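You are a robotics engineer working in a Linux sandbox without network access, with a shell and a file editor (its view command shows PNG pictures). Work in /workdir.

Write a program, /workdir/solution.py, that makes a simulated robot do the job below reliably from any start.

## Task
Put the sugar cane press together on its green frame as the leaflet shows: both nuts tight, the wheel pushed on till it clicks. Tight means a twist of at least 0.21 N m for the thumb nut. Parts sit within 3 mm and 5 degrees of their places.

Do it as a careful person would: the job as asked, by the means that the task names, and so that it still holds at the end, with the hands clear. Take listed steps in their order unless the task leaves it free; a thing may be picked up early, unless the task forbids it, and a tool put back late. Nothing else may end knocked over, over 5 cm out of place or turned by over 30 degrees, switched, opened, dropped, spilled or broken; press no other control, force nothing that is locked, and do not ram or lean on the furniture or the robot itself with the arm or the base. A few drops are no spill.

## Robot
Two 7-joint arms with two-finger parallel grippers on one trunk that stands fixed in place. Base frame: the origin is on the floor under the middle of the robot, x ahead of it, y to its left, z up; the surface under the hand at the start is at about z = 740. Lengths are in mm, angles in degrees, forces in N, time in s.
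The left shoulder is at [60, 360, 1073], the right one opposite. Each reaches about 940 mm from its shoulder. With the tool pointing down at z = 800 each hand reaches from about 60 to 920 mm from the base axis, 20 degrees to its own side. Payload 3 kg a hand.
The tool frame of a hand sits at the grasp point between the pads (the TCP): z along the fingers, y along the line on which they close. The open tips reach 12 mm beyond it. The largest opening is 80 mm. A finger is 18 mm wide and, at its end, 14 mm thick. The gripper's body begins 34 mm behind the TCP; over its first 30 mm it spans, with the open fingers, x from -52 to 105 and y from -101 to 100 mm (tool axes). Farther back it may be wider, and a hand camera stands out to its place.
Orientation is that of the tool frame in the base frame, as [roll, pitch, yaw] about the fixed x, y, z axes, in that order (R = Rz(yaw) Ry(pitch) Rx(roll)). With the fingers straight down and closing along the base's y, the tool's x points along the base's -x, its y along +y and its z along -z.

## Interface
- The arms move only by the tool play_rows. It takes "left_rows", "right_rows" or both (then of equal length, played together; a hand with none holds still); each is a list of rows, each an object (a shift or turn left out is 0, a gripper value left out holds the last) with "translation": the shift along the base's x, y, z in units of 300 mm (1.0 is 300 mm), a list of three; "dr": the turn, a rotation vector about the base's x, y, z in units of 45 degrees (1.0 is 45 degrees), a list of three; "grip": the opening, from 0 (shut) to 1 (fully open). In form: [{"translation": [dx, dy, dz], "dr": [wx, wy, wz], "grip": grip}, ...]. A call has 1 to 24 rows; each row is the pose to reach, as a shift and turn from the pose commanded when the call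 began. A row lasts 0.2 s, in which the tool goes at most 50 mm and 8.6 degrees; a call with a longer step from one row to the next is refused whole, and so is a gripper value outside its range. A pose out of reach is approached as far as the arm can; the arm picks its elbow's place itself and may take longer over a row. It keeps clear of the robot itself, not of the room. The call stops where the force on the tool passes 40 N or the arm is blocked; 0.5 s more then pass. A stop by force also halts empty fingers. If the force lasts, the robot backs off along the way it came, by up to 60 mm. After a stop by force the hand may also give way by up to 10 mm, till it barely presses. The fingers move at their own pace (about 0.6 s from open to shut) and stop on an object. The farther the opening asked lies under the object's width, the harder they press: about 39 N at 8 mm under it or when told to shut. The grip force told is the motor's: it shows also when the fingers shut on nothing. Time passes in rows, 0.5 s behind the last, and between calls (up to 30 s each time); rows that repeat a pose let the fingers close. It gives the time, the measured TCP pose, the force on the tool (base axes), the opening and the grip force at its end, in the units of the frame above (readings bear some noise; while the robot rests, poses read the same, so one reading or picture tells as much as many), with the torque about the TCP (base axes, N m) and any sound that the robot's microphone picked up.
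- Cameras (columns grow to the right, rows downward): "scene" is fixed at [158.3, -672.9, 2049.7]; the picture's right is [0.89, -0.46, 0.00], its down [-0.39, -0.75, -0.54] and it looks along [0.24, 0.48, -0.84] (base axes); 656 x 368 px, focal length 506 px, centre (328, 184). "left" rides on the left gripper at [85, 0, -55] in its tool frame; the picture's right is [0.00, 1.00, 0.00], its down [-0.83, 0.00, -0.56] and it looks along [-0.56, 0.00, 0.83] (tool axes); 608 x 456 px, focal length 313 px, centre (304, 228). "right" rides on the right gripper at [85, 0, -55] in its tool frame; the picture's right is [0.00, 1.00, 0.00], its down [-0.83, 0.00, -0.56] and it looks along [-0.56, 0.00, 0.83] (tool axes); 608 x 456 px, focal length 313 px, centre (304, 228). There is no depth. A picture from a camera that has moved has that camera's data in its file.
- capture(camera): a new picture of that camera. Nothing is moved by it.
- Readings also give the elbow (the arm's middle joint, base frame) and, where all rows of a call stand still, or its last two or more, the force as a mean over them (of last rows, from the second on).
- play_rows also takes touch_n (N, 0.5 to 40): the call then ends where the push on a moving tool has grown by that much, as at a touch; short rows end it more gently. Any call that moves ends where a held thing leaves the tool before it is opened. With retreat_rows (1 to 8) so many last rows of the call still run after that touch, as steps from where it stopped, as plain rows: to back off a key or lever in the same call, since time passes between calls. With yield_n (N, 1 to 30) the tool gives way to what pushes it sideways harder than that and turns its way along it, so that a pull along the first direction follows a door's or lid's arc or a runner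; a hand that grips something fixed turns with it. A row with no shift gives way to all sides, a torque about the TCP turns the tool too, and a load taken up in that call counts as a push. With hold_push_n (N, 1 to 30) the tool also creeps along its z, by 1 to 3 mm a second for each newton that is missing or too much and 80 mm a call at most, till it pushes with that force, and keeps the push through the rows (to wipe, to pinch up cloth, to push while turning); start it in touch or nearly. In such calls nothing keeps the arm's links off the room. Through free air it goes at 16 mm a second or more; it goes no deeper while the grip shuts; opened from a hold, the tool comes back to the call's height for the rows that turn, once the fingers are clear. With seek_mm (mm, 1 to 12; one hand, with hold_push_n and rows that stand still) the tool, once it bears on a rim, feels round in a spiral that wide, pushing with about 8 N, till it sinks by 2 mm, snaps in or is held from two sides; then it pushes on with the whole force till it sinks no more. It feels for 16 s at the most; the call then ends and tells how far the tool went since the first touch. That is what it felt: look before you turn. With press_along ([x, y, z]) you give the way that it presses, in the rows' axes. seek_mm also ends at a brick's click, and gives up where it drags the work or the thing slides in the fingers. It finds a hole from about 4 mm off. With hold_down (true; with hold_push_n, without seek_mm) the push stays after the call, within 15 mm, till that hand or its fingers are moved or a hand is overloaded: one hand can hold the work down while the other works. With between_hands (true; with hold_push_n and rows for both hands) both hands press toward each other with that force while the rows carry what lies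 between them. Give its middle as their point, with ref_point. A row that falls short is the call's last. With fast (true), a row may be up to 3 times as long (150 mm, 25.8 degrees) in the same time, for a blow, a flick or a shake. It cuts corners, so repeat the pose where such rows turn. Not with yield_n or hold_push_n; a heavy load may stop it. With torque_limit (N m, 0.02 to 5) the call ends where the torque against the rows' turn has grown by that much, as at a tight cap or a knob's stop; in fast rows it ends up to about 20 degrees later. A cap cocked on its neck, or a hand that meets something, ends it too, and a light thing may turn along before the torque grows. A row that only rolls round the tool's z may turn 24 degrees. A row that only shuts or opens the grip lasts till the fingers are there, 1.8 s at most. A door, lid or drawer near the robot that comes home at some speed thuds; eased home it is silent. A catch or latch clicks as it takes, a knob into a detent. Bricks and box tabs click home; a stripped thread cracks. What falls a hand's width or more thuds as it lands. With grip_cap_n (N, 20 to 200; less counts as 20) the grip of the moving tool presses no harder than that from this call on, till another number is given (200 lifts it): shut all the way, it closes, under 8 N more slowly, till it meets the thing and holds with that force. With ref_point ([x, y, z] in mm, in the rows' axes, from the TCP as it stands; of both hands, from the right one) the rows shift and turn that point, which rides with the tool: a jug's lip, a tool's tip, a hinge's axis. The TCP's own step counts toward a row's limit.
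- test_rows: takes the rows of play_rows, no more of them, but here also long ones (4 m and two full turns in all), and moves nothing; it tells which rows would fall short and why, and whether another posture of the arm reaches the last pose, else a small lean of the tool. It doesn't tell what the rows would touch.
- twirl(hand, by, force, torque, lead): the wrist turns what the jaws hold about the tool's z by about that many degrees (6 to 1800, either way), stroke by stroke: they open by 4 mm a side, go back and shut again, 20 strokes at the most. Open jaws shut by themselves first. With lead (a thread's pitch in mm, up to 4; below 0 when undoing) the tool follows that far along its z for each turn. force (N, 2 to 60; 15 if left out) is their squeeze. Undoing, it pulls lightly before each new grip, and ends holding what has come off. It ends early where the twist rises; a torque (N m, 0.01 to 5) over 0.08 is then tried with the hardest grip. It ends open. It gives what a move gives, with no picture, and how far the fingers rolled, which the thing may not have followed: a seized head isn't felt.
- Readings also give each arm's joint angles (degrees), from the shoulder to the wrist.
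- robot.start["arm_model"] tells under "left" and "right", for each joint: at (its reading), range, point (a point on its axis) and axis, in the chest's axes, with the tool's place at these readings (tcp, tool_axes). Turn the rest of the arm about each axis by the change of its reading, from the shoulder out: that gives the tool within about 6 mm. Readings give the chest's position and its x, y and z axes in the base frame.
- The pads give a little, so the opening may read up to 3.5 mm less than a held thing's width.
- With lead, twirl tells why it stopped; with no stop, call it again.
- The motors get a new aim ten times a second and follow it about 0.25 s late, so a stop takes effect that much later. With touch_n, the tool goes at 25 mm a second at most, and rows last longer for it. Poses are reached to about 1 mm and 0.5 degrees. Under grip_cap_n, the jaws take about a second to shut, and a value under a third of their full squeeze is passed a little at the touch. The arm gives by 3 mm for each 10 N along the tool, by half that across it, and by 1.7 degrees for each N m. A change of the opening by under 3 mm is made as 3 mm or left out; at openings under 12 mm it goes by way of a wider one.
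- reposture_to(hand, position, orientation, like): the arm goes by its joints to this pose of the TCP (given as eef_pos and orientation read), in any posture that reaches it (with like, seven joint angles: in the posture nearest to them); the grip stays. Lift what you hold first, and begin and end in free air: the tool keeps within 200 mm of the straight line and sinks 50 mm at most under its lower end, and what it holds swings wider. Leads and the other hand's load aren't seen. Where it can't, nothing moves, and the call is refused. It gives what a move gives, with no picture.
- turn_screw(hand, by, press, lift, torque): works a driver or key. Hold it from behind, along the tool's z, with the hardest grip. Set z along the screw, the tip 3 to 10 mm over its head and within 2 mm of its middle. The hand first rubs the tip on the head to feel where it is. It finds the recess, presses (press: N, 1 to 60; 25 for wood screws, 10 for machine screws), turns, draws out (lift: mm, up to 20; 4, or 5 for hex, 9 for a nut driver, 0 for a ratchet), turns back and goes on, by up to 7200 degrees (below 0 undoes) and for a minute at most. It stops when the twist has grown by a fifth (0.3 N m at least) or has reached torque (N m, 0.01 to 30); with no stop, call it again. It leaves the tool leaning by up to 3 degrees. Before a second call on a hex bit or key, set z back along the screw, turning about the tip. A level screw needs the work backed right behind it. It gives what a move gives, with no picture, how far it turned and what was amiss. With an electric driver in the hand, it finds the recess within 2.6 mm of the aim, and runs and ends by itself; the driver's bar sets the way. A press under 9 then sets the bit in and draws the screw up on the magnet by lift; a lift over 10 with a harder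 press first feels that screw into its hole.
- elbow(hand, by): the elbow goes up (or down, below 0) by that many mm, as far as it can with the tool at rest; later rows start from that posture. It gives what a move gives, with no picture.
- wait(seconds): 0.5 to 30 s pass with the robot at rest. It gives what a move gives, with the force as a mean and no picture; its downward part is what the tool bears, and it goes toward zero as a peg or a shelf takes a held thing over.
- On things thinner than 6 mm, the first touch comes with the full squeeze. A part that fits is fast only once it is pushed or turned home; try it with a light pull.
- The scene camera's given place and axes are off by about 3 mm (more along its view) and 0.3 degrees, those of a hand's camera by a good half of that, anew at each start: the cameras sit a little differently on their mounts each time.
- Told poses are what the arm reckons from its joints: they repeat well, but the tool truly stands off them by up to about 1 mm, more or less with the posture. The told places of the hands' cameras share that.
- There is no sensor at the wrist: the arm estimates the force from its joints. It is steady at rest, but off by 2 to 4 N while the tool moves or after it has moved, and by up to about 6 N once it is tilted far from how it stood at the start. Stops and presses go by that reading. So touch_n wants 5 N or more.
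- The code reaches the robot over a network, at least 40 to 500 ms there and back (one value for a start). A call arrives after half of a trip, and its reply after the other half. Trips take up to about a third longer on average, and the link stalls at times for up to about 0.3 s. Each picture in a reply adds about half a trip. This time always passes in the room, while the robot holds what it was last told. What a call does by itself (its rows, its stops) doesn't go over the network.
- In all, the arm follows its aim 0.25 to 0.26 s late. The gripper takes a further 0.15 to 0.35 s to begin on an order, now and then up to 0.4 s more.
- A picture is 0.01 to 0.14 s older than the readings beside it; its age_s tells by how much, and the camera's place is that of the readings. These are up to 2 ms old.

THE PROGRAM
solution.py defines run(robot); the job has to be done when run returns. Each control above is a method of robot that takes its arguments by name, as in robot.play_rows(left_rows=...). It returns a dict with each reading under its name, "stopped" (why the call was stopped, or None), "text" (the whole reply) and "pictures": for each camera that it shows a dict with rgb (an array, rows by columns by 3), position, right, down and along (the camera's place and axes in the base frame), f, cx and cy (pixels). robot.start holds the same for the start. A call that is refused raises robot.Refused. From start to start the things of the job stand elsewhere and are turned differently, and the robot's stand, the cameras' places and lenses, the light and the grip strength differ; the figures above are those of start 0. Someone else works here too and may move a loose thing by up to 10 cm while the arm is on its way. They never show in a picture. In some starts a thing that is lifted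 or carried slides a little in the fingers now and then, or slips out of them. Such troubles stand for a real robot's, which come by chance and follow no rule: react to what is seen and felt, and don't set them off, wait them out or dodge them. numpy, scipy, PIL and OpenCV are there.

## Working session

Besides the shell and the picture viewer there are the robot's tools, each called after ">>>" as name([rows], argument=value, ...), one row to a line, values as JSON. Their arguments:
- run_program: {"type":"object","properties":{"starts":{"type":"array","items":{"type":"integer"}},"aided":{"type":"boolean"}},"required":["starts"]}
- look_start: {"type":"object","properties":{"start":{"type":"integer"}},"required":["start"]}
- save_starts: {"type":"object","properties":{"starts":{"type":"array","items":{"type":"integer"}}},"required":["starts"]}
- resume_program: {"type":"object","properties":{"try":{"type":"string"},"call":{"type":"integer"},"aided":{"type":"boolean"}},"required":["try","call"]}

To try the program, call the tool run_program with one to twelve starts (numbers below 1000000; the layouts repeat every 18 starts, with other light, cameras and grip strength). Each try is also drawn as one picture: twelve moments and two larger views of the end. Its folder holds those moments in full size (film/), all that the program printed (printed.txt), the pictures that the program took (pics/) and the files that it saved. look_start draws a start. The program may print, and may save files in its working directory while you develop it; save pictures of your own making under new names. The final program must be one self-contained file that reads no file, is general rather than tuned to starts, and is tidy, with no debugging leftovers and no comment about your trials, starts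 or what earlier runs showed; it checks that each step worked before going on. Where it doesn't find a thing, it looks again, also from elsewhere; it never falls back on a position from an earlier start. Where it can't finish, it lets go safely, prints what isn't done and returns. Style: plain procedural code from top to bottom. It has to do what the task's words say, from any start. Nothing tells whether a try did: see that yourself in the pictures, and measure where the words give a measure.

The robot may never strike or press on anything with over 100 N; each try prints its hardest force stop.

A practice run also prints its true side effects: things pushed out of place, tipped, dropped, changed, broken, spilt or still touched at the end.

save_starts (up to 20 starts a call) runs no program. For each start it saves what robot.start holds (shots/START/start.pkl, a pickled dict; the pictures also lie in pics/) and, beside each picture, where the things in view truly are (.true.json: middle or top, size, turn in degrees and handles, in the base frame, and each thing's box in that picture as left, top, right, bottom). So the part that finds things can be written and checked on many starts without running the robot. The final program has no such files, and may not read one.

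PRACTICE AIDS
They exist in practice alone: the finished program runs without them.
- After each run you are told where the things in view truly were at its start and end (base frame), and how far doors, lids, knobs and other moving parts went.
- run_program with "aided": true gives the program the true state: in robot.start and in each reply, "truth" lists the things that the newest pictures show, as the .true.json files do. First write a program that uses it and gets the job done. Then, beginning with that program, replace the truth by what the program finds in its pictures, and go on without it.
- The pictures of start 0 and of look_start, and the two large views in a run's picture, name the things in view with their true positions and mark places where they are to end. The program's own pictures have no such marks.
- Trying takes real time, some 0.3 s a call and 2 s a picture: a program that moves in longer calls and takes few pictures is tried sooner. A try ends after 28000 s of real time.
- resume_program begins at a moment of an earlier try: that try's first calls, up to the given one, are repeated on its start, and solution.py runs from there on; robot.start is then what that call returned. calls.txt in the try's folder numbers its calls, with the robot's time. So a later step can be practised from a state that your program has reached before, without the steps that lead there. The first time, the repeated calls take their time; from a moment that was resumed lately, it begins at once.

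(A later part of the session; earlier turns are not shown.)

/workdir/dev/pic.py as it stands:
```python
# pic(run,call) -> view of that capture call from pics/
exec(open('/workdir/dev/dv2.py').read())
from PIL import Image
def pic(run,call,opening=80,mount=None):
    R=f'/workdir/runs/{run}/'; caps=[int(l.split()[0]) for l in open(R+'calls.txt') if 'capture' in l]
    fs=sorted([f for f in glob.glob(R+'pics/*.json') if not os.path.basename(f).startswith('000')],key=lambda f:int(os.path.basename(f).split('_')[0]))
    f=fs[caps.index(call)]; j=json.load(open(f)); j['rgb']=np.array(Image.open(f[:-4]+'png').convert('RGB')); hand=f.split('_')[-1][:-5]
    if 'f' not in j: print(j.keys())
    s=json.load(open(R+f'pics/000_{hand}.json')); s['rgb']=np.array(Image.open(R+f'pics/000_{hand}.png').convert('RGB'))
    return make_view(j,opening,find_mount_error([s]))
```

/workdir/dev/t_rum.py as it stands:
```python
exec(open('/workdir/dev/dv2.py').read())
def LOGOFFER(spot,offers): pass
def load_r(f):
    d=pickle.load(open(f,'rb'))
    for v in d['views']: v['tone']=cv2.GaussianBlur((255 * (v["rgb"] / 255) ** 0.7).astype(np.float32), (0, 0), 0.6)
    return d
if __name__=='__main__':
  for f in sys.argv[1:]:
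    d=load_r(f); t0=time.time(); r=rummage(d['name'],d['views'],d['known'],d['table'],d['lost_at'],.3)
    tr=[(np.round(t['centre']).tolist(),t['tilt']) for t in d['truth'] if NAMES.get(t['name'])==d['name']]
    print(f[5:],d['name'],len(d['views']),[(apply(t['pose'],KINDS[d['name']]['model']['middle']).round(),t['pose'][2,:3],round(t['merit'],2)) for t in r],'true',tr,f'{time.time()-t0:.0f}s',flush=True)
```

```bash
cd /workdir && cat src/60_moves.py src/65_look.py src/70_handle.py
```

```text
# ---------------------------------------------------------------- moving the robot

class Setback(Exception):
    """A step went wrong: the robot has to look again and make a new plan."""


def told_pose(reply, hand):
    pose = shift(*reply[hand + "_eef_pos"])
    pose[:3, :3] = Rotation.from_euler("xyz", reply[hand + "_orientation"], degrees=True).as_matrix()
    return pose


def command(cell, arm, control, **arguments):
    """Calls one of the robot's controls and notes the arm's readings. Losing a load is a setback."""
    try:
        reply = getattr(cell["robot"], control)(**arguments)
    except cell["robot"].Refused as refusal:
        raise Setback(f"the robot refused a move: {refusal}")
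    LOGCALL(cell, arm, control, arguments, reply)  #dbg
    hand = arm["hand"]
    cell["clicks"] += any(sound in reply["text"] for sound in ("snap", "click"))
    arm.update(posture=np.array(reply[hand + "_joint angles"]), opening=reply[hand + "_gripper_width"], now=told_pose(reply, hand))
    if arm["load"]:
        arm["load"]["pose"] = arm["now"] @ arm["hold"]
    for holder in cell["arms"].values():
        if holder["load"] and reply[holder["hand"] + "_gripper_width"] < 1:
            lose_load(cell, holder)
    if arm["load"] and "left the" in (reply["stopped"] or ""):
        lose_load(cell, arm)
    return reply


def lose_load(cell, arm):
    thing, arm["load"] = arm["load"], None
    LOGLOST(cell, arm, thing)  #dbg
    cell["fallen"].add(thing["kind"])
    lose(cell, thing, "is out of the fingers")


def lose(cell, thing, how):
    """Notes that a part has to be looked for, which is a setback."""
    forget(cell, thing)
    cell["lost"] = thing
    raise Setback(f"the {thing['kind']} {how}")


def forget(cell, thing):
    cell["things"] = [other for other in cell["things"] if other is not thing]


def slide(cell, arm, goal, step=20.0, **options):
    """Moves the tool straight to the goal, by about so many mm a row, easing in and out. Gives why it stopped short, if it did."""
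    way, spin = goal[:3, 3] - arm["now"][:3, 3], turn_vector(goal @ inverse(arm["now"]))
    count = min(24, int(max(np.linalg.norm(way) / step, np.linalg.norm(spin) / 4)) + 1)
    rows = [dict(translation=list(way * part / 300), dr=list(spin * part / 45))
            for part in np.sin(np.linspace(0, np.pi / 2, count + 1)[1:]) ** 2]
    stopped = command(cell, arm, "play_rows", **{arm["hand"] + "_rows": rows}, **options)["stopped"]
    if not stopped and "yield_n" not in options:
        arm["now"] = goal
    return stopped


def creep(cell, arm, goal, step=5.0, touch=7.0):
    """Slides to the goal through what should be free air. At a touch it goes back, which is a setback."""
    begin = arm["now"]
    if slide(cell, arm, goal, step, touch_n=touch) and apart(arm["now"], goal)[0] > 1.5:
        LOG("touched", apply(inverse(goal), arm["now"][:3, 3]))  #dbg
        slide(cell, arm, begin)
        raise Setback("the hand touched something on its way")


def set_jaws(cell, arm, opening):
    command(cell, arm, "play_rows", **{arm["hand"] + "_rows": [dict(grip=float(np.clip(opening / 80, 0, 1)))]})


def swing(cell, arm, posture, halvings=2):
    """Takes the arm to the posture by its joints."""
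    tool = arm_chain(arm, posture[None])[2][0]
    angles = Rotation.from_matrix(tool[:3, :3]).as_euler("xyz", degrees=True)
    load = arm["load"]
    try:
        reply = command(cell, arm, "reposture_to", hand=arm["hand"], position=list(tool[:3, 3]), orientation=list(angles), like=list(posture))
    except Setback:
        if not halvings or arm["load"] is not load:
            raise
        for part in ((arm["posture"] + posture) / 2, posture):
            swing(cell, arm, part, halvings - 1)
        return
    if reply["stopped"]:
        slide(cell, arm, shift(z=60) @ arm["now"], 5, touch_n=7)
        raise Setback(f"the arm was stopped: {reply['stopped']}")


def travel(cell, arm, goal):
    """Takes the arm to the posture by a way that is clear; if there is none from here, from higher up.
    Where there is little room at either end, the hand creeps out and in."""
    if np.abs(goal - arm["posture"]).max() < 2:
        return
    first, last = way_out(cell, arm, arm["posture"]), way_out(cell, arm, goal)
    if first is not arm["posture"]:
        LOG("way out", arm_chain(arm, first[None])[2][0, :3, 3] - arm["now"][:3, 3])  #dbg
        creep(cell, arm, arm_chain(arm, first[None])[2][0])
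    postures = route(cell, arm, last)
    if not postures and arm["now"][2, 3] < cell["table"]["z"] + 300:
        creep(cell, arm, shift(z=100) @ arm["now"])
        postures = route(cell, arm, last)
    if not postures:
        raise Setback("there is no clear way for the arm")
    for posture in postures:
        swing(cell, arm, posture)
    if last is not goal:
        LOG("way in", arm_chain(arm, goal[None])[2][0, :3, 3] - arm["now"][:3, 3])  #dbg
        creep(cell, arm, arm_chain(arm, goal[None])[2][0])


def make_way_for(cell, arm):
    idle = other_arm(cell, arm)
    travel(cell, idle, idle["home"])


# ---------------------------------------------------------------- looking at the table

# Things that are told from one another by one search, in the order in which they are looked for.
LOOK_ALIKES = [["leaflet"], ["wheel", "guard"], ["top plate"], ["pan", "strainer"], ["plain roller", "drive roller"],
               ["rest", "stand"], ["bronze bearing", "nut"], ["nylon bearing"]]
# Sets of views that cover the table: how far ahead of the frame, to its sides and over the table they are taken.
SPREADS = [(-40, 245, 430), (-110, 120, 340), (-80, 380, 360), (20, 60, 380)]
# Lines across the tops of the parts that have much the same outline when they stand on their heads.
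ACROSS = np.linspace(-10.2, 10.2, 28)
TOP_LINES = {"nylon bearing": np.array([box(ACROSS, (y,), (29,)) for y in range(-6, 7, 2)]),
             "nut": np.array([apply(turn(z=a), box(ACROSS, (7,), (16,))) for a in range(0, 360, 45)])}


def look(cell, arm):
    view = make_view(cell["robot"].capture(camera=arm["hand"])["pictures"][arm["hand"]], arm["opening"], arm["mount_error"])
    arm["now"] = view["tool"]
    LOGLOOK(cell, arm, view)  #dbg
    return view


def look_down(cell, arm, x, y, distance, lean=0.0, yaw=0.0):
    """A view of this spot of the table, from so far off, leaning toward the robot; none if the arm can't get there."""
    spot = np.array([x, y, cell["table"]["z"]])
    cameras = [turn(z=yaw + other) @ turn(y=34.2 - lean - more) @ DOWN @ MOUNT for more in (0, 15, 30) for other in (0, 40, -40)]
    tools = np.array([shift(*spot - camera[:3, 3]) @ camera @ shift(z=-distance) @ inverse(MOUNT) for camera in cameras])
    room = room_of(cell, cell["things"], [at_home(other_arm(cell, arm))])
    postures, costs = postures_for(room, arm, tools)
    costs += np.where(hand_gaps(room, hand_blocks(80), tools, 30) < 25, np.inf, np.arange(len(tools)) / 2)
    if costs.min() == np.inf:
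        return []
    make_way_for(cell, arm)
    travel(cell, arm, postures[costs.argmin()])
    if arm["opening"] < 75:
        set_jaws(cell, arm, 80)
    return [look(cell, arm)]


def fit_best(model, pose, guesses, views, freedom, reaches, others=(), pivot=None, expected=0):
    """The best fit from these guesses of how far the pose is off; the first of them is favoured a little."""
    fits = [fit(model, pose, views, freedom, reaches, others, pivot, guess, expected) for guess in guesses]
    return fits[np.argmax([share + 0.03 * (k == 0) for k, (_, share) in enumerate(fits)])]


def neighbours(cell, thing):
    return models_of(other for other in cell["things"] if other is not thing)


def find_again(cell, thing, views):
    """Sets a lying thing's pose by these views. Tells whether it is still there."""
    what = KINDS[thing["kind"]]
    guesses = [shift(*off) for off in (0 * X, 4 * X, -4 * X, 4 * Y, -4 * Y)]
    freedom = np.maximum(lying_freedom(max(what["play"], 3 * thing["fallen"]), 5), (0, 0, 1.5, 0, 0, 0))
    pose, share = fit_best(what["model"], thing["pose"], guesses, views, freedom, (8, 5, 3, 2, 1.5), neighbours(cell, thing))
    LOGFIT(cell, "again", thing, pose, share, views[-1])  #dbg
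    if share > 0.3:
        thing["pose"] = pose
    return share > 0.3


def tell_top(cell, thing, view):
    """Sets which end of a standing nut or nylon bearing is up, if the view looks down on it: the top is smooth, the underside has steps."""
    model = KINDS[thing["kind"]]["model"]
    flipped = thing["pose"] @ shift(*model["middle"]) @ turn(x=180) @ shift(*-model["middle"])
    upright = thing["pose"] if thing["pose"][2, 2] > 0 else flipped
    if upright[2, 2] > 0.9 and unit(view["pose"][:3, 3] - upright[:3, 3])[2] > 0.6:
        shade = np.log(sample(view["tone"], project(view, apply(upright, TOP_LINES[thing["kind"]]))).mean(2) + 20)
        stepped = np.median(np.ptp(shade[:, 2:] - shade[:, :-2], axis=1)) > 0.22
        LOG("top", thing["kind"], np.median(np.ptp(shade[:, 2:] - shade[:, :-2], axis=1)), thing["pose"][2, 2])  #dbg
        if stepped != (upright is flipped):
            sunk = cell["table"]["z"] - apply(flipped, model["corners"])[:, 2].min()
            thing.update(pose=shift(z=max(sunk, 0)) @ flipped, fallen=True)


def missing(cell, names):
    """The names, each as often as a thing of that kind is not known."""
    return [name for name in sorted(set(names))
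            for _ in range(max(PARTS.count(name), 1) - sum(thing["kind"] == name for thing in cell["things"]))]


def take_stock(cell, views, least_merit=0.3):
    """Forgets the loose things that the views show to be gone, and looks in the views for all that isn't known."""
    for thing in loose_things(cell, ["rest", "stand", *PARTS]):
        model, others = KINDS[thing["kind"]]["model"], neighbours(cell, thing)
        clear = [view for view in views if sight(model, thing["pose"], view, others) > 0.6]
        if clear and not find_again(cell, thing, clear):
            forget(cell, thing)
    for name in missing(cell, cell["fallen"]):
        LOGRUMMAGE(cell, name, views)  #dbg
        cell["things"] += rummage(name, views, cell["things"], cell["table"], cell["lost"]["pose"][:3, 3], least_merit)
        LOGFOUND(cell, name, views)  #dbg
    for group in LOOK_ALIKES:
        names = missing(cell, set(group) - cell["fallen"])
        if names:
            found = search(names, views, cell["things"], cell["table"])  #dbg
            for thing in found: LOGFIT(cell, "found", thing, thing["pose"], thing["merit"], None)  #dbg
            cell["things"] += found; continue  #dbg
            cell["things"] += search(names, views, cell["things"], cell["table"])


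def loose_things(cell, names):
    held = [id(arm["load"]) for arm in cell["arms"].values()]
    return [thing for thing in cell["things"] if thing["kind"] in names and not thing["seated"] and id(thing) not in held]


def arms_in_turn(cell):
    """The arm that is out, then the other."""
    return sorted(cell["arms"].values(), key=lambda arm: -np.abs(arm["posture"] - arm["home"]).max())


def views_of_table(cell, x, y, distance):
    """Views of the table's far and near part on either side, centred so far from the frame."""
    frame = cell["frame"]["pose"]
    return [view for arm in arms_in_turn(cell) for ahead, lean in ((x + 230, 20), (x, 0))
            for view in look_down(cell, arm, frame[0, 3] + ahead, frame[1, 3] + arm["side"] * y, distance, lean)]


def views_about(cell, spot, distance):
    """Views of a spot from above, from the front and from either side, each by the arm of the side that it is taken from."""
    slants = [(0, 0, 0), (30, -50, 140), (30, 50, -140), (35, 0, 0)]
    return [view for arm in arms_in_turn(cell) for lean, yaw, aside in slants if (spot[1] + aside > 0) == (arm["side"] > 0)
            for view in look_down(cell, arm, spot[0], spot[1], distance, lean, yaw)]


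def set_frame(cell, pose):
    cell["frame"]["pose"] = pose
    cell["table"] = dict(z=pose[2, 3], low=pose[:2, 3] + (-265, -603), high=pose[:2, 3] + (445, 605))


def survey(cell):
    """Finds the frame, and then the things on the table about it."""
    for x, y in ((560, 0), (480, -120), (620, 100)):
        views = look_down(cell, cell["arms"]["right"], x, y, 540, 10)
        found = search(["frame"], views, [], dict(cell["table"], low=(200, -350), high=(900, 350)))
        if found:
            break
    else:
        raise Setback("the green frame is not to be seen")
    cell["frame"] = dict(found[0], seated=True)
    cell.update(things=[cell["frame"]], lost=dict(cell["frame"], kind=None))
    set_frame(cell, found[0]["pose"])
    views += views_of_table(cell, *SPREADS[0])
    set_frame(cell, fit(KINDS["frame"]["model"], found[0]["pose"], views, np.array([8, 8, 8, 0.1, 0.1, 3]))[0])
    take_stock(cell, views)
    for spread in SPREADS[1:3]:
        if missing(cell, sum(LOOK_ALIKES, [])):
            take_stock(cell, views + views_of_table(cell, *spread))


def look_for(cell, name, attempt):
    """Looks for a part: about the spot where the last was lost, then over the table, from other places at each attempt."""
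    views = views_about(cell, cell["lost"]["pose"][:3, 3], (370, 430, 330)[attempt % 3])
    take_stock(cell, views, 0.5)
    if missing(cell, [name]):
        take_stock(cell, views + views_of_table(cell, *SPREADS[attempt % 4]))
    cell["fallen"].update(missing(cell, [name]))
    cell["lost"] = dict(cell["lost"], kind=None)


# ---------------------------------------------------------------- picking parts up and fitting them

NUT_PITCH, NUT_TRAVEL = 1.25, 8.0
NUT_TORQUES = (0.4, 0.4, 0.4, 0.33, 0.27, 0.27)


def see_load(cell, arm, view):
    """Measures how the part sits in the fingers: nearly as it did, slid or turned between the pads, or all askew.
    Tells whether the picture shows it there."""
    thing, tool = arm["load"], view["tool"]
    model, held, others = KINDS[thing["kind"]]["model"], tool @ arm["hold"], neighbours(cell, thing)
    near = [np.eye(4), shift(x=2), shift(x=-2), shift(z=3), turn(y=4), turn(y=-4)]
    slid = [shift(x, 0, z) @ turn(y=a) for x, z, a in box((-5, 0, 5), (-4, 2, 8), range(-28, 29, 7))] + [turn(z=a) for a in range(-18, 19, 6)]
    askew = [shift(z=z) @ turn(*angles) for z in (0, 6) for angles in box((-12, 0, 12), range(-48, 49, 8), (-12, 0, 12))]
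    pose, share = held, fit(model, held, [view], np.zeros(6), (2,), others)[1]
    expected = 0.85 * len(visible_edges(model, held, view, others)[0])
    for guesses, freedom, gain, least in ((near, (0.7, 0.2, 0.7, 0.3, 1, 0.3), 0.08, 0), (slid, (2, 0.3, 2, 1, 6, 3), 0.12, 2.5),
                                          (askew, (5, 3, 5, 10, 15, 10), 0.2, 2.5)):
        if guesses is not askew or share < 0.35:
            other, other_share = fit_best(model, held, guesses, [view], np.array(freedom), (10, 7, 4, 3, 2), others, tool, expected)
            if other_share > share + gain and max(apart(other, pose)) > least:
                pose, share = other, other_share
    LOGFIT(cell, "hold", thing, pose, share, view, arm)  #dbg
    arm["in_sight"] = share > 0.27
    if arm["in_sight"]:
        arm["hold"], thing["pose"] = inverse(tool) @ pose, pose
    return arm["in_sight"]


def check_load(cell, arm):
    """Looks at the part in the fingers, and gives the view. If it can't be made out there, that is a setback."""
    view = look(cell, arm)
    if not see_load(cell, arm, view):
        raise Setback(f"the {arm['load']['kind']} does not sit in the fingers as it should")
    return view


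def see_frame(cell, views, spot, load=None):
    """How the frame appears shifted in these views, near this spot: that takes out the errors of the arm and its camera."""
    frame = cell["frame"]
    pose, share = fit(KINDS["frame"]["model"], frame["pose"], views, np.array([2, 2, 1.5, 0.25, 0.25, 0.3]), (8, 5, 3, 2, 1.5),
                      models_of(thing for thing in cell["things"] if thing is not frame and thing is not load), shift(*spot))
    LOGFRAME(cell, pose, share, views[-1], spot)  #dbg
    return pose @ inverse(frame["pose"]) if share > 0.15 else np.eye(4)


def close_on(cell, arm, thing, grip):
    set_jaws(cell, arm, 0)
    if not max(1, grip["width"] - 4.5) < arm["opening"] < grip["width"] + 4:
        set_jaws(cell, arm, grip["openings"][0][0])
        slide(cell, arm, arm["now"] @ shift(z=-50))
        raise Setback(f"the fingers missed the {thing['kind']}")
    arm.update(load=thing, grip=grip, hold=inverse(grip["pose"]), in_sight=True)


def let_go(cell, arm, opening, back):
    arm["load"] = None
    set_jaws(cell, arm, opening)
    slide(cell, arm, arm["now"] @ shift(z=-back))


def pick_up(cell, station):
    arm, thing = station["arm"], station["thing"]
    planned, views = thing["pose"], []
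    on_part = inverse(planned) @ station["tool"]
    make_way_for(cell, arm)
    set_jaws(cell, arm, station["opening"])
    travel(cell, arm, station["backed"])
    for back in (32, 0):
        views.append(look(cell, arm))
        if not (find_again(cell, thing, views[-1:]) and find_again(cell, thing, views)):
            lose(cell, thing, "is not where it was")
        if not back and thing["kind"] in cell["fallen"] & set(TOP_LINES):
            tell_top(cell, thing, views[-1])
        if max(apart(planned, thing["pose"])) > 12:
            raise Setback(f"the {thing['kind']} does not lie as it seemed to")
        creep(cell, arm, thing["pose"] @ on_part @ shift(z=-back))
    close_on(cell, arm, thing, station["grip"])
    thing["came_from"], begin = thing["pose"], arm["now"]
    if slide(cell, arm, shift(*LIFT[0]) @ begin, 8):
        slide(cell, arm, begin, 10, touch_n=7)
        let_go(cell, arm, station["opening"], station["back"])
        raise Setback(f"the {thing['kind']} is caught on something")
    check_load(cell, arm)


def hand_over(cell, plan):
    giver, taker, meeting = plan["pick"]["arm"], plan["put"]["arm"], plan["meeting"]
    thing, grip = giver["load"], plan["put"]["grip"]
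    set_jaws(cell, taker, grip["openings"][0][0])
    travel(cell, giver, meeting["give"])
    check_load(cell, giver)
    travel(cell, taker, meeting["backed"])
    check_load(cell, giver)
    goal = thing["pose"] @ plan["pick"]["grip"]["pose"] @ meeting["between"]
    look(cell, taker)
    for back in (45, 0):
        creep(cell, taker, goal @ shift(z=-back))
    close_on(cell, taker, thing, grip)
    let_go(cell, giver, plan["pick"]["opening"], 70)
    check_load(cell, taker)
    make_way_for(cell, taker)


def put_aside(cell, station):
    """Lowers the held part to its place till it touches, lets go of it and looks how it lies."""
    arm, place = station["arm"], station["rest"] @ station["same"]
    thing = arm["load"]
    travel(cell, arm, station["lifted"])
    see_load(cell, arm, look(cell, arm))
    home = station["place"] @ station["same"] @ inverse(arm["hold"])
    if not slide(cell, arm, shift(z=10) @ home, 3, touch_n=7):
        slide(cell, arm, shift(z=-2) @ home, 1.2, touch_n=5)
    let_go(cell, arm, station["opening"], station["back"])
    thing.update(pose=place, fallen=thing["fallen"] and bool(place[2, :3] @ KINDS[thing["kind"]]["rests"][0][2, :3] < 0.9), lies_badly=False)
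    if not find_again(cell, thing, [look(cell, arm)]):
        cell["fallen"].add(thing["kind"])
        lose(cell, thing, "is not where it was put")


def push_aside(cell, station, way):
    """Pushes a part along the table with the shut fingers. It has to be looked for after that."""
    arm, thing = station["arm"], station["thing"]
    planned = thing["pose"]
    make_way_for(cell, arm)
    set_jaws(cell, arm, 0)
    travel(cell, arm, station["backed"])
    if not find_again(cell, thing, [look(cell, arm)]):
        lose(cell, thing, "is not where it was")
    begin = shift(*(thing["pose"] - planned)[:2, 3]) @ station["tool"]
    creep(cell, arm, begin)
    slide(cell, arm, shift(*way) @ begin, 5, touch_n=7)
    thing["pose"] = shift(*(arm["now"] - begin)[:2, 3]) @ thing["pose"]
    slide(cell, arm, shift(*-6 * unit(way)) @ arm["now"], 3, touch_n=7)
    slide(cell, arm, arm["now"] @ shift(z=-50), 5, touch_n=7)
    cell["fallen"].add(thing["kind"])
    lose(cell, thing, "had to be pushed to a better place")


def line_up(cell, arm, place, offset, views):
    """Brings the held part to this offset from its place, by new views, which are added to those that it has been lined up by.
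    Gives the tool pose that will have it in its place."""
    for _ in range(4):
        views.append(dict(check_load(cell, arm), held=models_of([arm["load"]])))
        home = see_frame(cell, [views[0], *views[1:][-2:]], place[:3, 3] + offset * (0, 0.5, 0.5), arm["load"]) @ place @ inverse(arm["hold"])
        off, askew = apart(shift(*offset) @ home, arm["now"])
        if off < 0.35 and askew < 0.6:
            break
        creep(cell, arm, shift(*offset) @ home)
        if off < 1 and askew < 1.2:
            break
    return home


def feel_in(cell, arm, home, out):
    """Slides the held part in, giving way sideways if it catches. Gives how far it stays short of its place."""
    for options in (dict(touch_n=7), dict(touch_n=14, yield_n=4)):
        slide(cell, arm, shift(*-0.7 * out) @ home, 3, **options)
        off = (arm["now"] - home)[:3, 3]
        LOG("short", off @ out, off)  #dbg
        if off @ out < 4:
            break
        home = shift(*off - (off @ out) * out) @ home
    return off @ out


def tilt_in(cell, arm, seat, same):
    """Starts the guard into its channel by one lower corner: tilted, over against that side's stop, and upright again."""
    for y, z, tilt in ((5, 64, 6), (5, 53.3, 6), (-4, 53.3, 6), (-3, 42, 0)):
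        pose = seat @ shift(-1, y, z - 50) @ turn(x=tilt) @ shift(z=50) @ same
        slide(cell, arm, pose @ inverse(arm["hold"]), 3, touch_n=10)


def lay_flat(cell, arm, seat):
    """Loosens the grip on the tilted strainer, and leads its tab to the middle with the nearer fingertip."""
    arm["load"] = None
    set_jaws(cell, arm, 18)
    x, _, z = min(apply(inverse(seat) @ arm["now"], box((0,), (-9, 9), (12,))), key=lambda tip: tip[0])
    slide(cell, arm, shift(*seat[:3, :3] @ (-3.9 - x, 0, 25 - z)) @ arm["now"], 2, touch_n=7)


def tighten(cell, arm, nut):
    """Lets the nut settle on its stud, where it has this pose, and turns it down. Tells whether it has got tight."""
    arm["load"], turned = None, 0.0
    set_jaws(cell, arm, arm["opening"] + 7)
    top = nut @ arm["grip"]["pose"] @ shift(z=-2.5)
    slide(cell, arm, top, 3, touch_n=7)
    for torque in NUT_TORQUES:
        reply = command(cell, arm, "twirl", hand=arm["hand"], by=1800, force=35, torque=torque, lead=NUT_PITCH)
        if "torque" in (reply["stopped"] or ""):
            return True
        turned += abs(reply["fingers rolled"])
        due = top @ shift(z=min(NUT_PITCH * turned / 360, NUT_TRAVEL))
        slide(cell, arm, shift(*(due - arm["now"])[:3, 3]) @ arm["now"], 3, touch_n=7)
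    return False


def click_on(cell, arm, out, clicks):
    """Pushes the wheel straight on, harder each time, till there is one more click. Tells whether there was."""
    for push in (18, 30, 30):
        if cell["clicks"] == clicks:
            command(cell, arm, "play_rows", **{arm["hand"] + "_rows": [{}] * 15}, hold_push_n=push, press_along=list(-out))
    for _ in range(3):
        if cell["clicks"] == clicks and slide(cell, arm, shift(*-4 * out) @ arm["now"], 0.3):
            break
    return cell["clicks"] > clicks


def fit_in(cell, station, seat):
    """Brings the held part into its seat, makes it fast if it has to be, lets go of it and checks that it sits there."""
    arm, place, seat = station["arm"], station["place"] @ station["same"], cell["frame"]["pose"] @ seat
    thing, name, out = arm["load"], arm["load"]["kind"], seat[:3, 2]
    stops, views = [seat[:3, :3] @ stop for stop in KINDS[name]["stops"]], []
    travel(cell, arm, station["lifted"])
    home = line_up(cell, arm, place, stops[0], views)
    for stop in stops[1:]:
        creep(cell, arm, shift(*stop) @ home)
    home = line_up(cell, arm, place, stops[-1], views)
    seen_seat, clicks, fast = home @ arm["hold"] @ inverse(place) @ seat, cell["clicks"], True
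    if name == "guard":
        tilt_in(cell, arm, seen_seat, station["same"])
    if feel_in(cell, arm, home, out) > (9 if name == "nut" else 4):
        for stop in stops[::-1]:
            slide(cell, arm, shift(*stop) @ home, 8)
        raise Setback(f"the {name} did not go in")
    if name == "strainer":
        lay_flat(cell, arm, seen_seat)
    if name == "nut":
        fast = tighten(cell, arm, home @ arm["hold"])
    if name == "wheel":
        fast = click_on(cell, arm, out, clicks)
    LOG("fast", fast)  #dbg
    EXTRA(cell, arm)  #dbg
    let_go(cell, arm, station["opening"], 50)
    thing["pose"] = place if name == "wheel" else seat @ station["same"]
    check_seat(cell, arm, thing, out)
    if not fast:
        cell["doubts"].append(f"the {name} is in its place but did not prove to be fast")


def check_seat(cell, arm, thing, out):
    """Looks whether the part has the pose that it should have by now; if it seems not to, from above as well."""
    model, wanted, views = KINDS[thing["kind"]]["model"], thing["pose"], [look(cell, arm)]
    guesses = [shift(*height * out) for height in (0, 4, 9, 16)]
    for more in ((), (20, 0), (40, -40 * arm["side"])):
        views += look_down(cell, arm, *wanted[:2, 3], 380, *more) if more else []
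        seen = [dict(view, pose=inverse(see_frame(cell, [view], wanted[:3, 3])) @ view["pose"]) for view in views]
        pose, share = fit_best(model, wanted, guesses, seen, np.ones(6), (6, 4, 3, 2, 1.5), neighbours(cell, thing))
        LOGFIT(cell, "seat", thing, pose, share, seen[-1])  #dbg
        if share > 0.3 and close(pose, wanted):
            thing["seated"] = True
            return
    cell["fallen"].add(thing["kind"])
    lose(cell, thing, "is not in its place")
```

```bash
cd /workdir && cat dev/t_rum2.py dev/t_fall.py dev/t_147.py; cat /tmp/rum_new.txt | head -100; ls /tmp/rum_*
```

```text
# python dev/t_rum2.py [base.py|-] files -> errors of the search for fallen parts
__name__='x'
exec(open('/workdir/dev/t_rum.py').read())
if sys.argv[1]!='-': exec(open(sys.argv[1]).read())
for f in sys.argv[2:]:
    d=load_r(f); t0=time.time()
    tr=[t for t in d['truth'] if NAMES.get(t['name'])==d['name']]
    if not tr: continue
    r=rummage(d['name'],d['views'],d['known'],d['table'],d['lost_at'],.3); o='NONE'
    if r:
        t=r[0]; mid=apply(t['pose'],KINDS[d['name']]['model']['middle']); T=min(tr,key=lambda q:np.linalg.norm(mid-q['centre']))
        tl=min((abs(np.degrees(np.arccos((t['pose']@s)[2,2].clip(-1,1)))-T['tilt']) for s in KINDS[d['name']]['alike']))
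        o=f"{np.linalg.norm(mid-T['centre']):.0f}mm {tl:.0f}/{T['tilt']} m{t['merit']:.2f}"
    print(f[5:].replace('_start','_').replace('.pkl',''),d['name'][:5],len(d['views']),'|',o,f'{time.time()-t0:.0f}s',flush=True)
# offline: SEED N names -> plans from fallen lies till seated
exec(open('/workdir/dev/t_plan.py').read().split("if __name__")[0])
rng=np.random.default_rng(int(sys.argv[1])); names=sys.argv[3:]
def lie(t): return t['pose'][2,:3].round().astype(int).tolist()
for k in range(int(sys.argv[2])):
    i=int(rng.integers(18)); cell=mkcell(i); name=names[k%len(names)]; t=[t for t in cell['things'] if t['kind']==name][0]; F=cell['frame']['pose']; what=KINDS[name]
    cell,seat=at_its_turn(cell,t); m=what['model']
    for o in cell['things']: o.setdefault('seated',True); o.setdefault('fallen',False)
    flat=cKDTree(room_of(cell,[o for o in cell['things'] if o is not t])['points'][:,:2]); falls=what['falls'][len(what['rests']):] or what['falls']
    rest=falls[(k//len(names))%len(falls)]
    for _ in range(200):
        t['pose']=F@shift(*rng.normal(size=2)*(140,200)+(-30,0))@turn(z=rng.uniform(0,360))@rest; sk=apply(t['pose'],m['skin'])
        if flat.query(sk[:,:2])[0].min()>2 and sk[:,0].min()>cell['table']['low'][0] and np.abs(sk[:,1]-F[1,3]).max()<600: break
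    t['fallen']=True; out=[f"{i} {name} {apply(inverse(F),t['pose'][:3,3])[:2].round()} {lie(t)}"]; t0=time.time()
    for step in range(5):
        plan=seat_plan(cell,[t],seat)
        righting=t['fallen'] and (not plan or 'meeting' in plan) and name!='guard' and park_plan(cell,t,1)
        if plan and not righting: out.append('SEAT '+pdesc(plan)); break
        plan=righting or freeing_plan(cell,t,seat)
        if not plan: out.append('STUCK'); break
        o=plan['pick']['thing']; o['pose']=place=plan['put']['rest']; o['fallen']=o['fallen'] and bool(place[2,:3]@KINDS[o['kind']]['rests'][0][2,:3]<0.9)
        out.append(f"{'' if o is t else o['kind']} {pdesc(plan)} sl{apart(place,plan['put']['place'])[1]:.0f} {lie(o)}")
    else: out.append('LOOP')
    print(' | '.join(out),f'{time.time()-t0:.0f}s',flush=True)
exec(open('/workdir/dev/pic.py').read())
exec('def desc'+open('/workdir/dev/t_plan.py').read().split('def desc')[1].split('_low=')[0])
run='033_start147'
LOGFIT=lambda *a:None; LOGRUMMAGE=LOGFOUND=LOGOFFER=lambda *a:None
if not os.path.exists('/tmp/c147.pkl'):
    d=pickle.load(open(sorted(glob.glob('/workdir/runs/034_start147/r*.pkl'))[0],'rb'))
    cell=dict(arms={h:dict(a,load=None) for h,a in d['arms'].items()},things=[],fallen=set(),keep_free=[],table=dict(z=740.,low=(200,-520),high=(900,520)))
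    views=[pic(run,k) for k in (3,5,7,10,12)]
    found=search(['frame'],views[:1],[],dict(cell['table'],low=(200,-350),high=(900,350)))
    cell['frame']=dict(found[0],seated=True); cell.update(things=[cell['frame']],lost=dict(cell['frame'],kind=None)); set_frame(cell,found[0]['pose'])
    set_frame(cell,fit(KINDS['frame']['model'],found[0]['pose'],views,np.array([8,8,8,.1,.1,3]))[0]); take_stock(cell,views)
    pickle.dump(cell,open('/tmp/c147.pkl','wb'))
cell=pickle.load(open('/tmp/c147.pkl','rb'))
for a in cell['arms'].values(): a.update(at_home(a))
if __name__=='__main__':
    t=min(loose_things(cell,['nylon bearing']),key=lambda t:np.linalg.norm(t['pose'][:2,3]-(778,-21))); forget(cell,t); cell['fallen'].add('nylon bearing')
    v=[pic(run,k) for k in (54,56,58,62)]; v2=[pic(run,k) for k in (64,66,69,71)]
    for lost in ((778,-21,775),(800,-21,880)):
        cell['lost']=dict(t,pose=shift(*lost))
        for views,m in ((v,.5),(v+v2,.3)):
            c=dict(cell,things=list(cell['things'])); t0=time.time(); take_stock(c,views,m)
            for n in loose_things(c,['nylon bearing']):
                if n['fallen']: print(lost,len(views),n['pose'][:3,3],n['pose'][2,:3],round(float(n['merit']),2),f'{time.time()-t0:.0f}s'); pickle.dump(c,open('/tmp/c147b.pkl','wb'))
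019_40/r037 nut 4 | 1mm 2/0 m0.69 13s
019_40/r376 nut 4 | 1mm 1/0 m0.70 13s
020_37/r055 pan 4 | 411mm 137/0 m0.43 81s
020_38/r061 strai 4 | 1mm 0/161 m0.72 22s
020_38/r227 bronz 4 | 1mm 1/90 m0.58 50s
020_39/r082 strai 4 | 14mm 150/15 m0.60 14s
020_41/r068 pan 4 | 4mm 2/156 m0.50 74s
021_50/r342 guard 4 | 1mm 0/97 m0.66 32s
021_51/r274 guard 4 | NONE 48s
021_51/r283 guard 8 | 1mm 0/90 m0.63 29s
021_51/r354 guard 4 | 0mm 1/90 m0.70 32s
021_51/r415 guard 4 | 1mm 0/90 m0.73 42s
021_51/r458 guard 4 | 1mm 0/84 m0.77 44s
022_41/r298 guard 2 | 1mm 1/90 m0.78 21s
023_51/r273 guard 4 | 0mm 1/90 m0.76 41s
023_56/r084 pan 4 | 2mm 174/3 m0.64 9s
023_56/r162 plain 4 | 2mm 6/99 m0.53 25s
023_56/r171 plain 8 | 2mm 4/99 m0.53 28s
023_70/r043 guard 3 | 1mm 1/90 m0.74 33s
023_71/r034 guard 4 | 2mm 0/90 m0.66 35s
024_56/r394 nut 4 | 2mm 0/90 m0.62 8s
024_56/r417 nut 4 | 6mm 4/90 m0.37 14s
024_56/r427 nut 8 | 6mm 9/90 m0.38 16s
024_56/r443 nut 4 | 1mm 1/90 m0.68 7s
024_70/r048 guard 3 | 1mm 0/90 m0.69 31s
024_70/r057 guard 7 | 1mm 0/90 m0.69 30s
024_70/r332 guard 3 | 2mm 0/90 m0.66 30s
024_70/r342 guard 7 | 2mm 0/90 m0.66 32s
024_70/r349 guard 3 | 1mm 0/90 m0.67 31s
024_71/r293 nylon 4 | 3mm 0/90 m0.56 57s
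024_71/r301 nylon 4 | 1mm 2/90 m0.59 41s
024_71/r358 nylon 4 | 2mm 1/90 m0.52 41s
024_71/r411 nylon 4 | 1mm 1/90 m0.57 43s
024_72/r040 guard 4 | 1mm 0/90 m0.65 29s
026_71/r340 guard 3 | 1mm 1/90 m0.66 30s
026_83/r145 bronz 4 | 2mm 0/90 m0.57 28s
026_84/r513 wheel 4 | 3mm 0/71 m0.62 125s
028_104/r117 plain 4 | 2mm 0/76 m0.43 25s
028_104/r127 plain 8 | 2mm 1/76 m0.42 26s
028_104/r415 nut 4 | 1mm 7/0 m0.62 8s
028_109/r396 top p 4 | 1mm 0/0 m0.78 16s
028_109/r501 wheel 4 | 3mm 0/0 m0.81 16s
028_112/r092 strai 4 | 2mm 1/24 m0.58 13s
028_112/r147 plain 4 | 2mm 1/99 m0.56 14s
028_112/r290 nylon 4 | 2mm 2/0 m0.74 21s
028_112/r307 nylon 4 | 2mm 1/0 m0.72 24s
028_112/r330 nylon 4 | 1mm 2/0 m0.71 31s
028_112/r382 nylon 4 | 2mm 1/90 m0.60 48s
028_112/r486 guard 4 | 1mm 0/90 m0.77 35s
028_112/r549 top p 4 | 2mm 1/0 m0.66 14s
028_112/r599 nut 4 | 1mm 3/0 m0.74 8s
028_112/r677 wheel 4 | 1mm 0/0 m0.78 21s
028_113/r140 plain 4 | 2mm 0/90 m0.59 25s
028_113/r192 bronz 4 | 2mm 2/0 m0.53 36s
028_113/r260 bronz 4 | 2mm 2/0 m0.56 30s
028_113/r341 nylon 4 | 188mm 1/0 m0.55 49s
028_113/r382 nylon 4 | 1mm 180/180 m0.56 71s
028_113/r430 nylon 4 | 2mm 2/0 m0.66 22s
028_113/r500 guard 4 | 2mm 1/106 m0.65 33s
028_115/r205 bronz 4 | 1mm 0/90 m0.54 32s
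028_115/r353 nylon 4 | 2mm 2/90 m0.57 35s
028_115/r438 nylon 4 | 1mm 1/0 m0.67 29s
028_115/r571 nut 4 | 2mm 1/0 m0.83 8s
028_115/r617 nut 4 | 1mm 1/0 m0.73 8s
028_119/r186 bronz 4 | 3mm 0/90 m0.53 32s
028_119/r520 wheel 4 | 2mm 0/0 m0.74 19s
029_121/r027 nylon 4 | 3mm 1/0 m0.73 14s
029_122/r029 nylon 4 | 2mm 1/0 m0.69 16s
031_127/r172 nut 4 | 1mm 173/180 m0.61 8s
031_127/r188 nut 4 | 2mm 178/180 m0.60 7s
034_147/r092 pan 4 | 2mm 178/0 m0.58 57s
034_147/r216 bronz 4 | 1mm 4/90 m0.53 36s
034_147/r401 nylon 4 | 2mm 2/90 m0.46 47s
034_147/r410 nylon 8 | 2mm 0/90 m0.52 51s
034_147/r468 nylon 4 | 1mm 2/0 m0.63 17s
034_147/r573 top p 4 | 1mm 2/0 m0.57 72s
034_147/r640 nut 4 | 1mm 2/180 m0.51 14s
034_147/r649 nut 8 | 1mm 2/180 m0.53 17s
034_149/r176 bronz 4 | 2mm 0/90 m0.62 15s
034_149/r197 bronz 4 | 2mm 1/90 m0.58 33s
034_149/r224 bronz 4 | 2mm 1/90 m0.52 32s
034_149/r241 bronz 4 | 2mm 2/90 m0.62 14s
/tmp/rum_base.txt
/tmp/rum_new.txt
```

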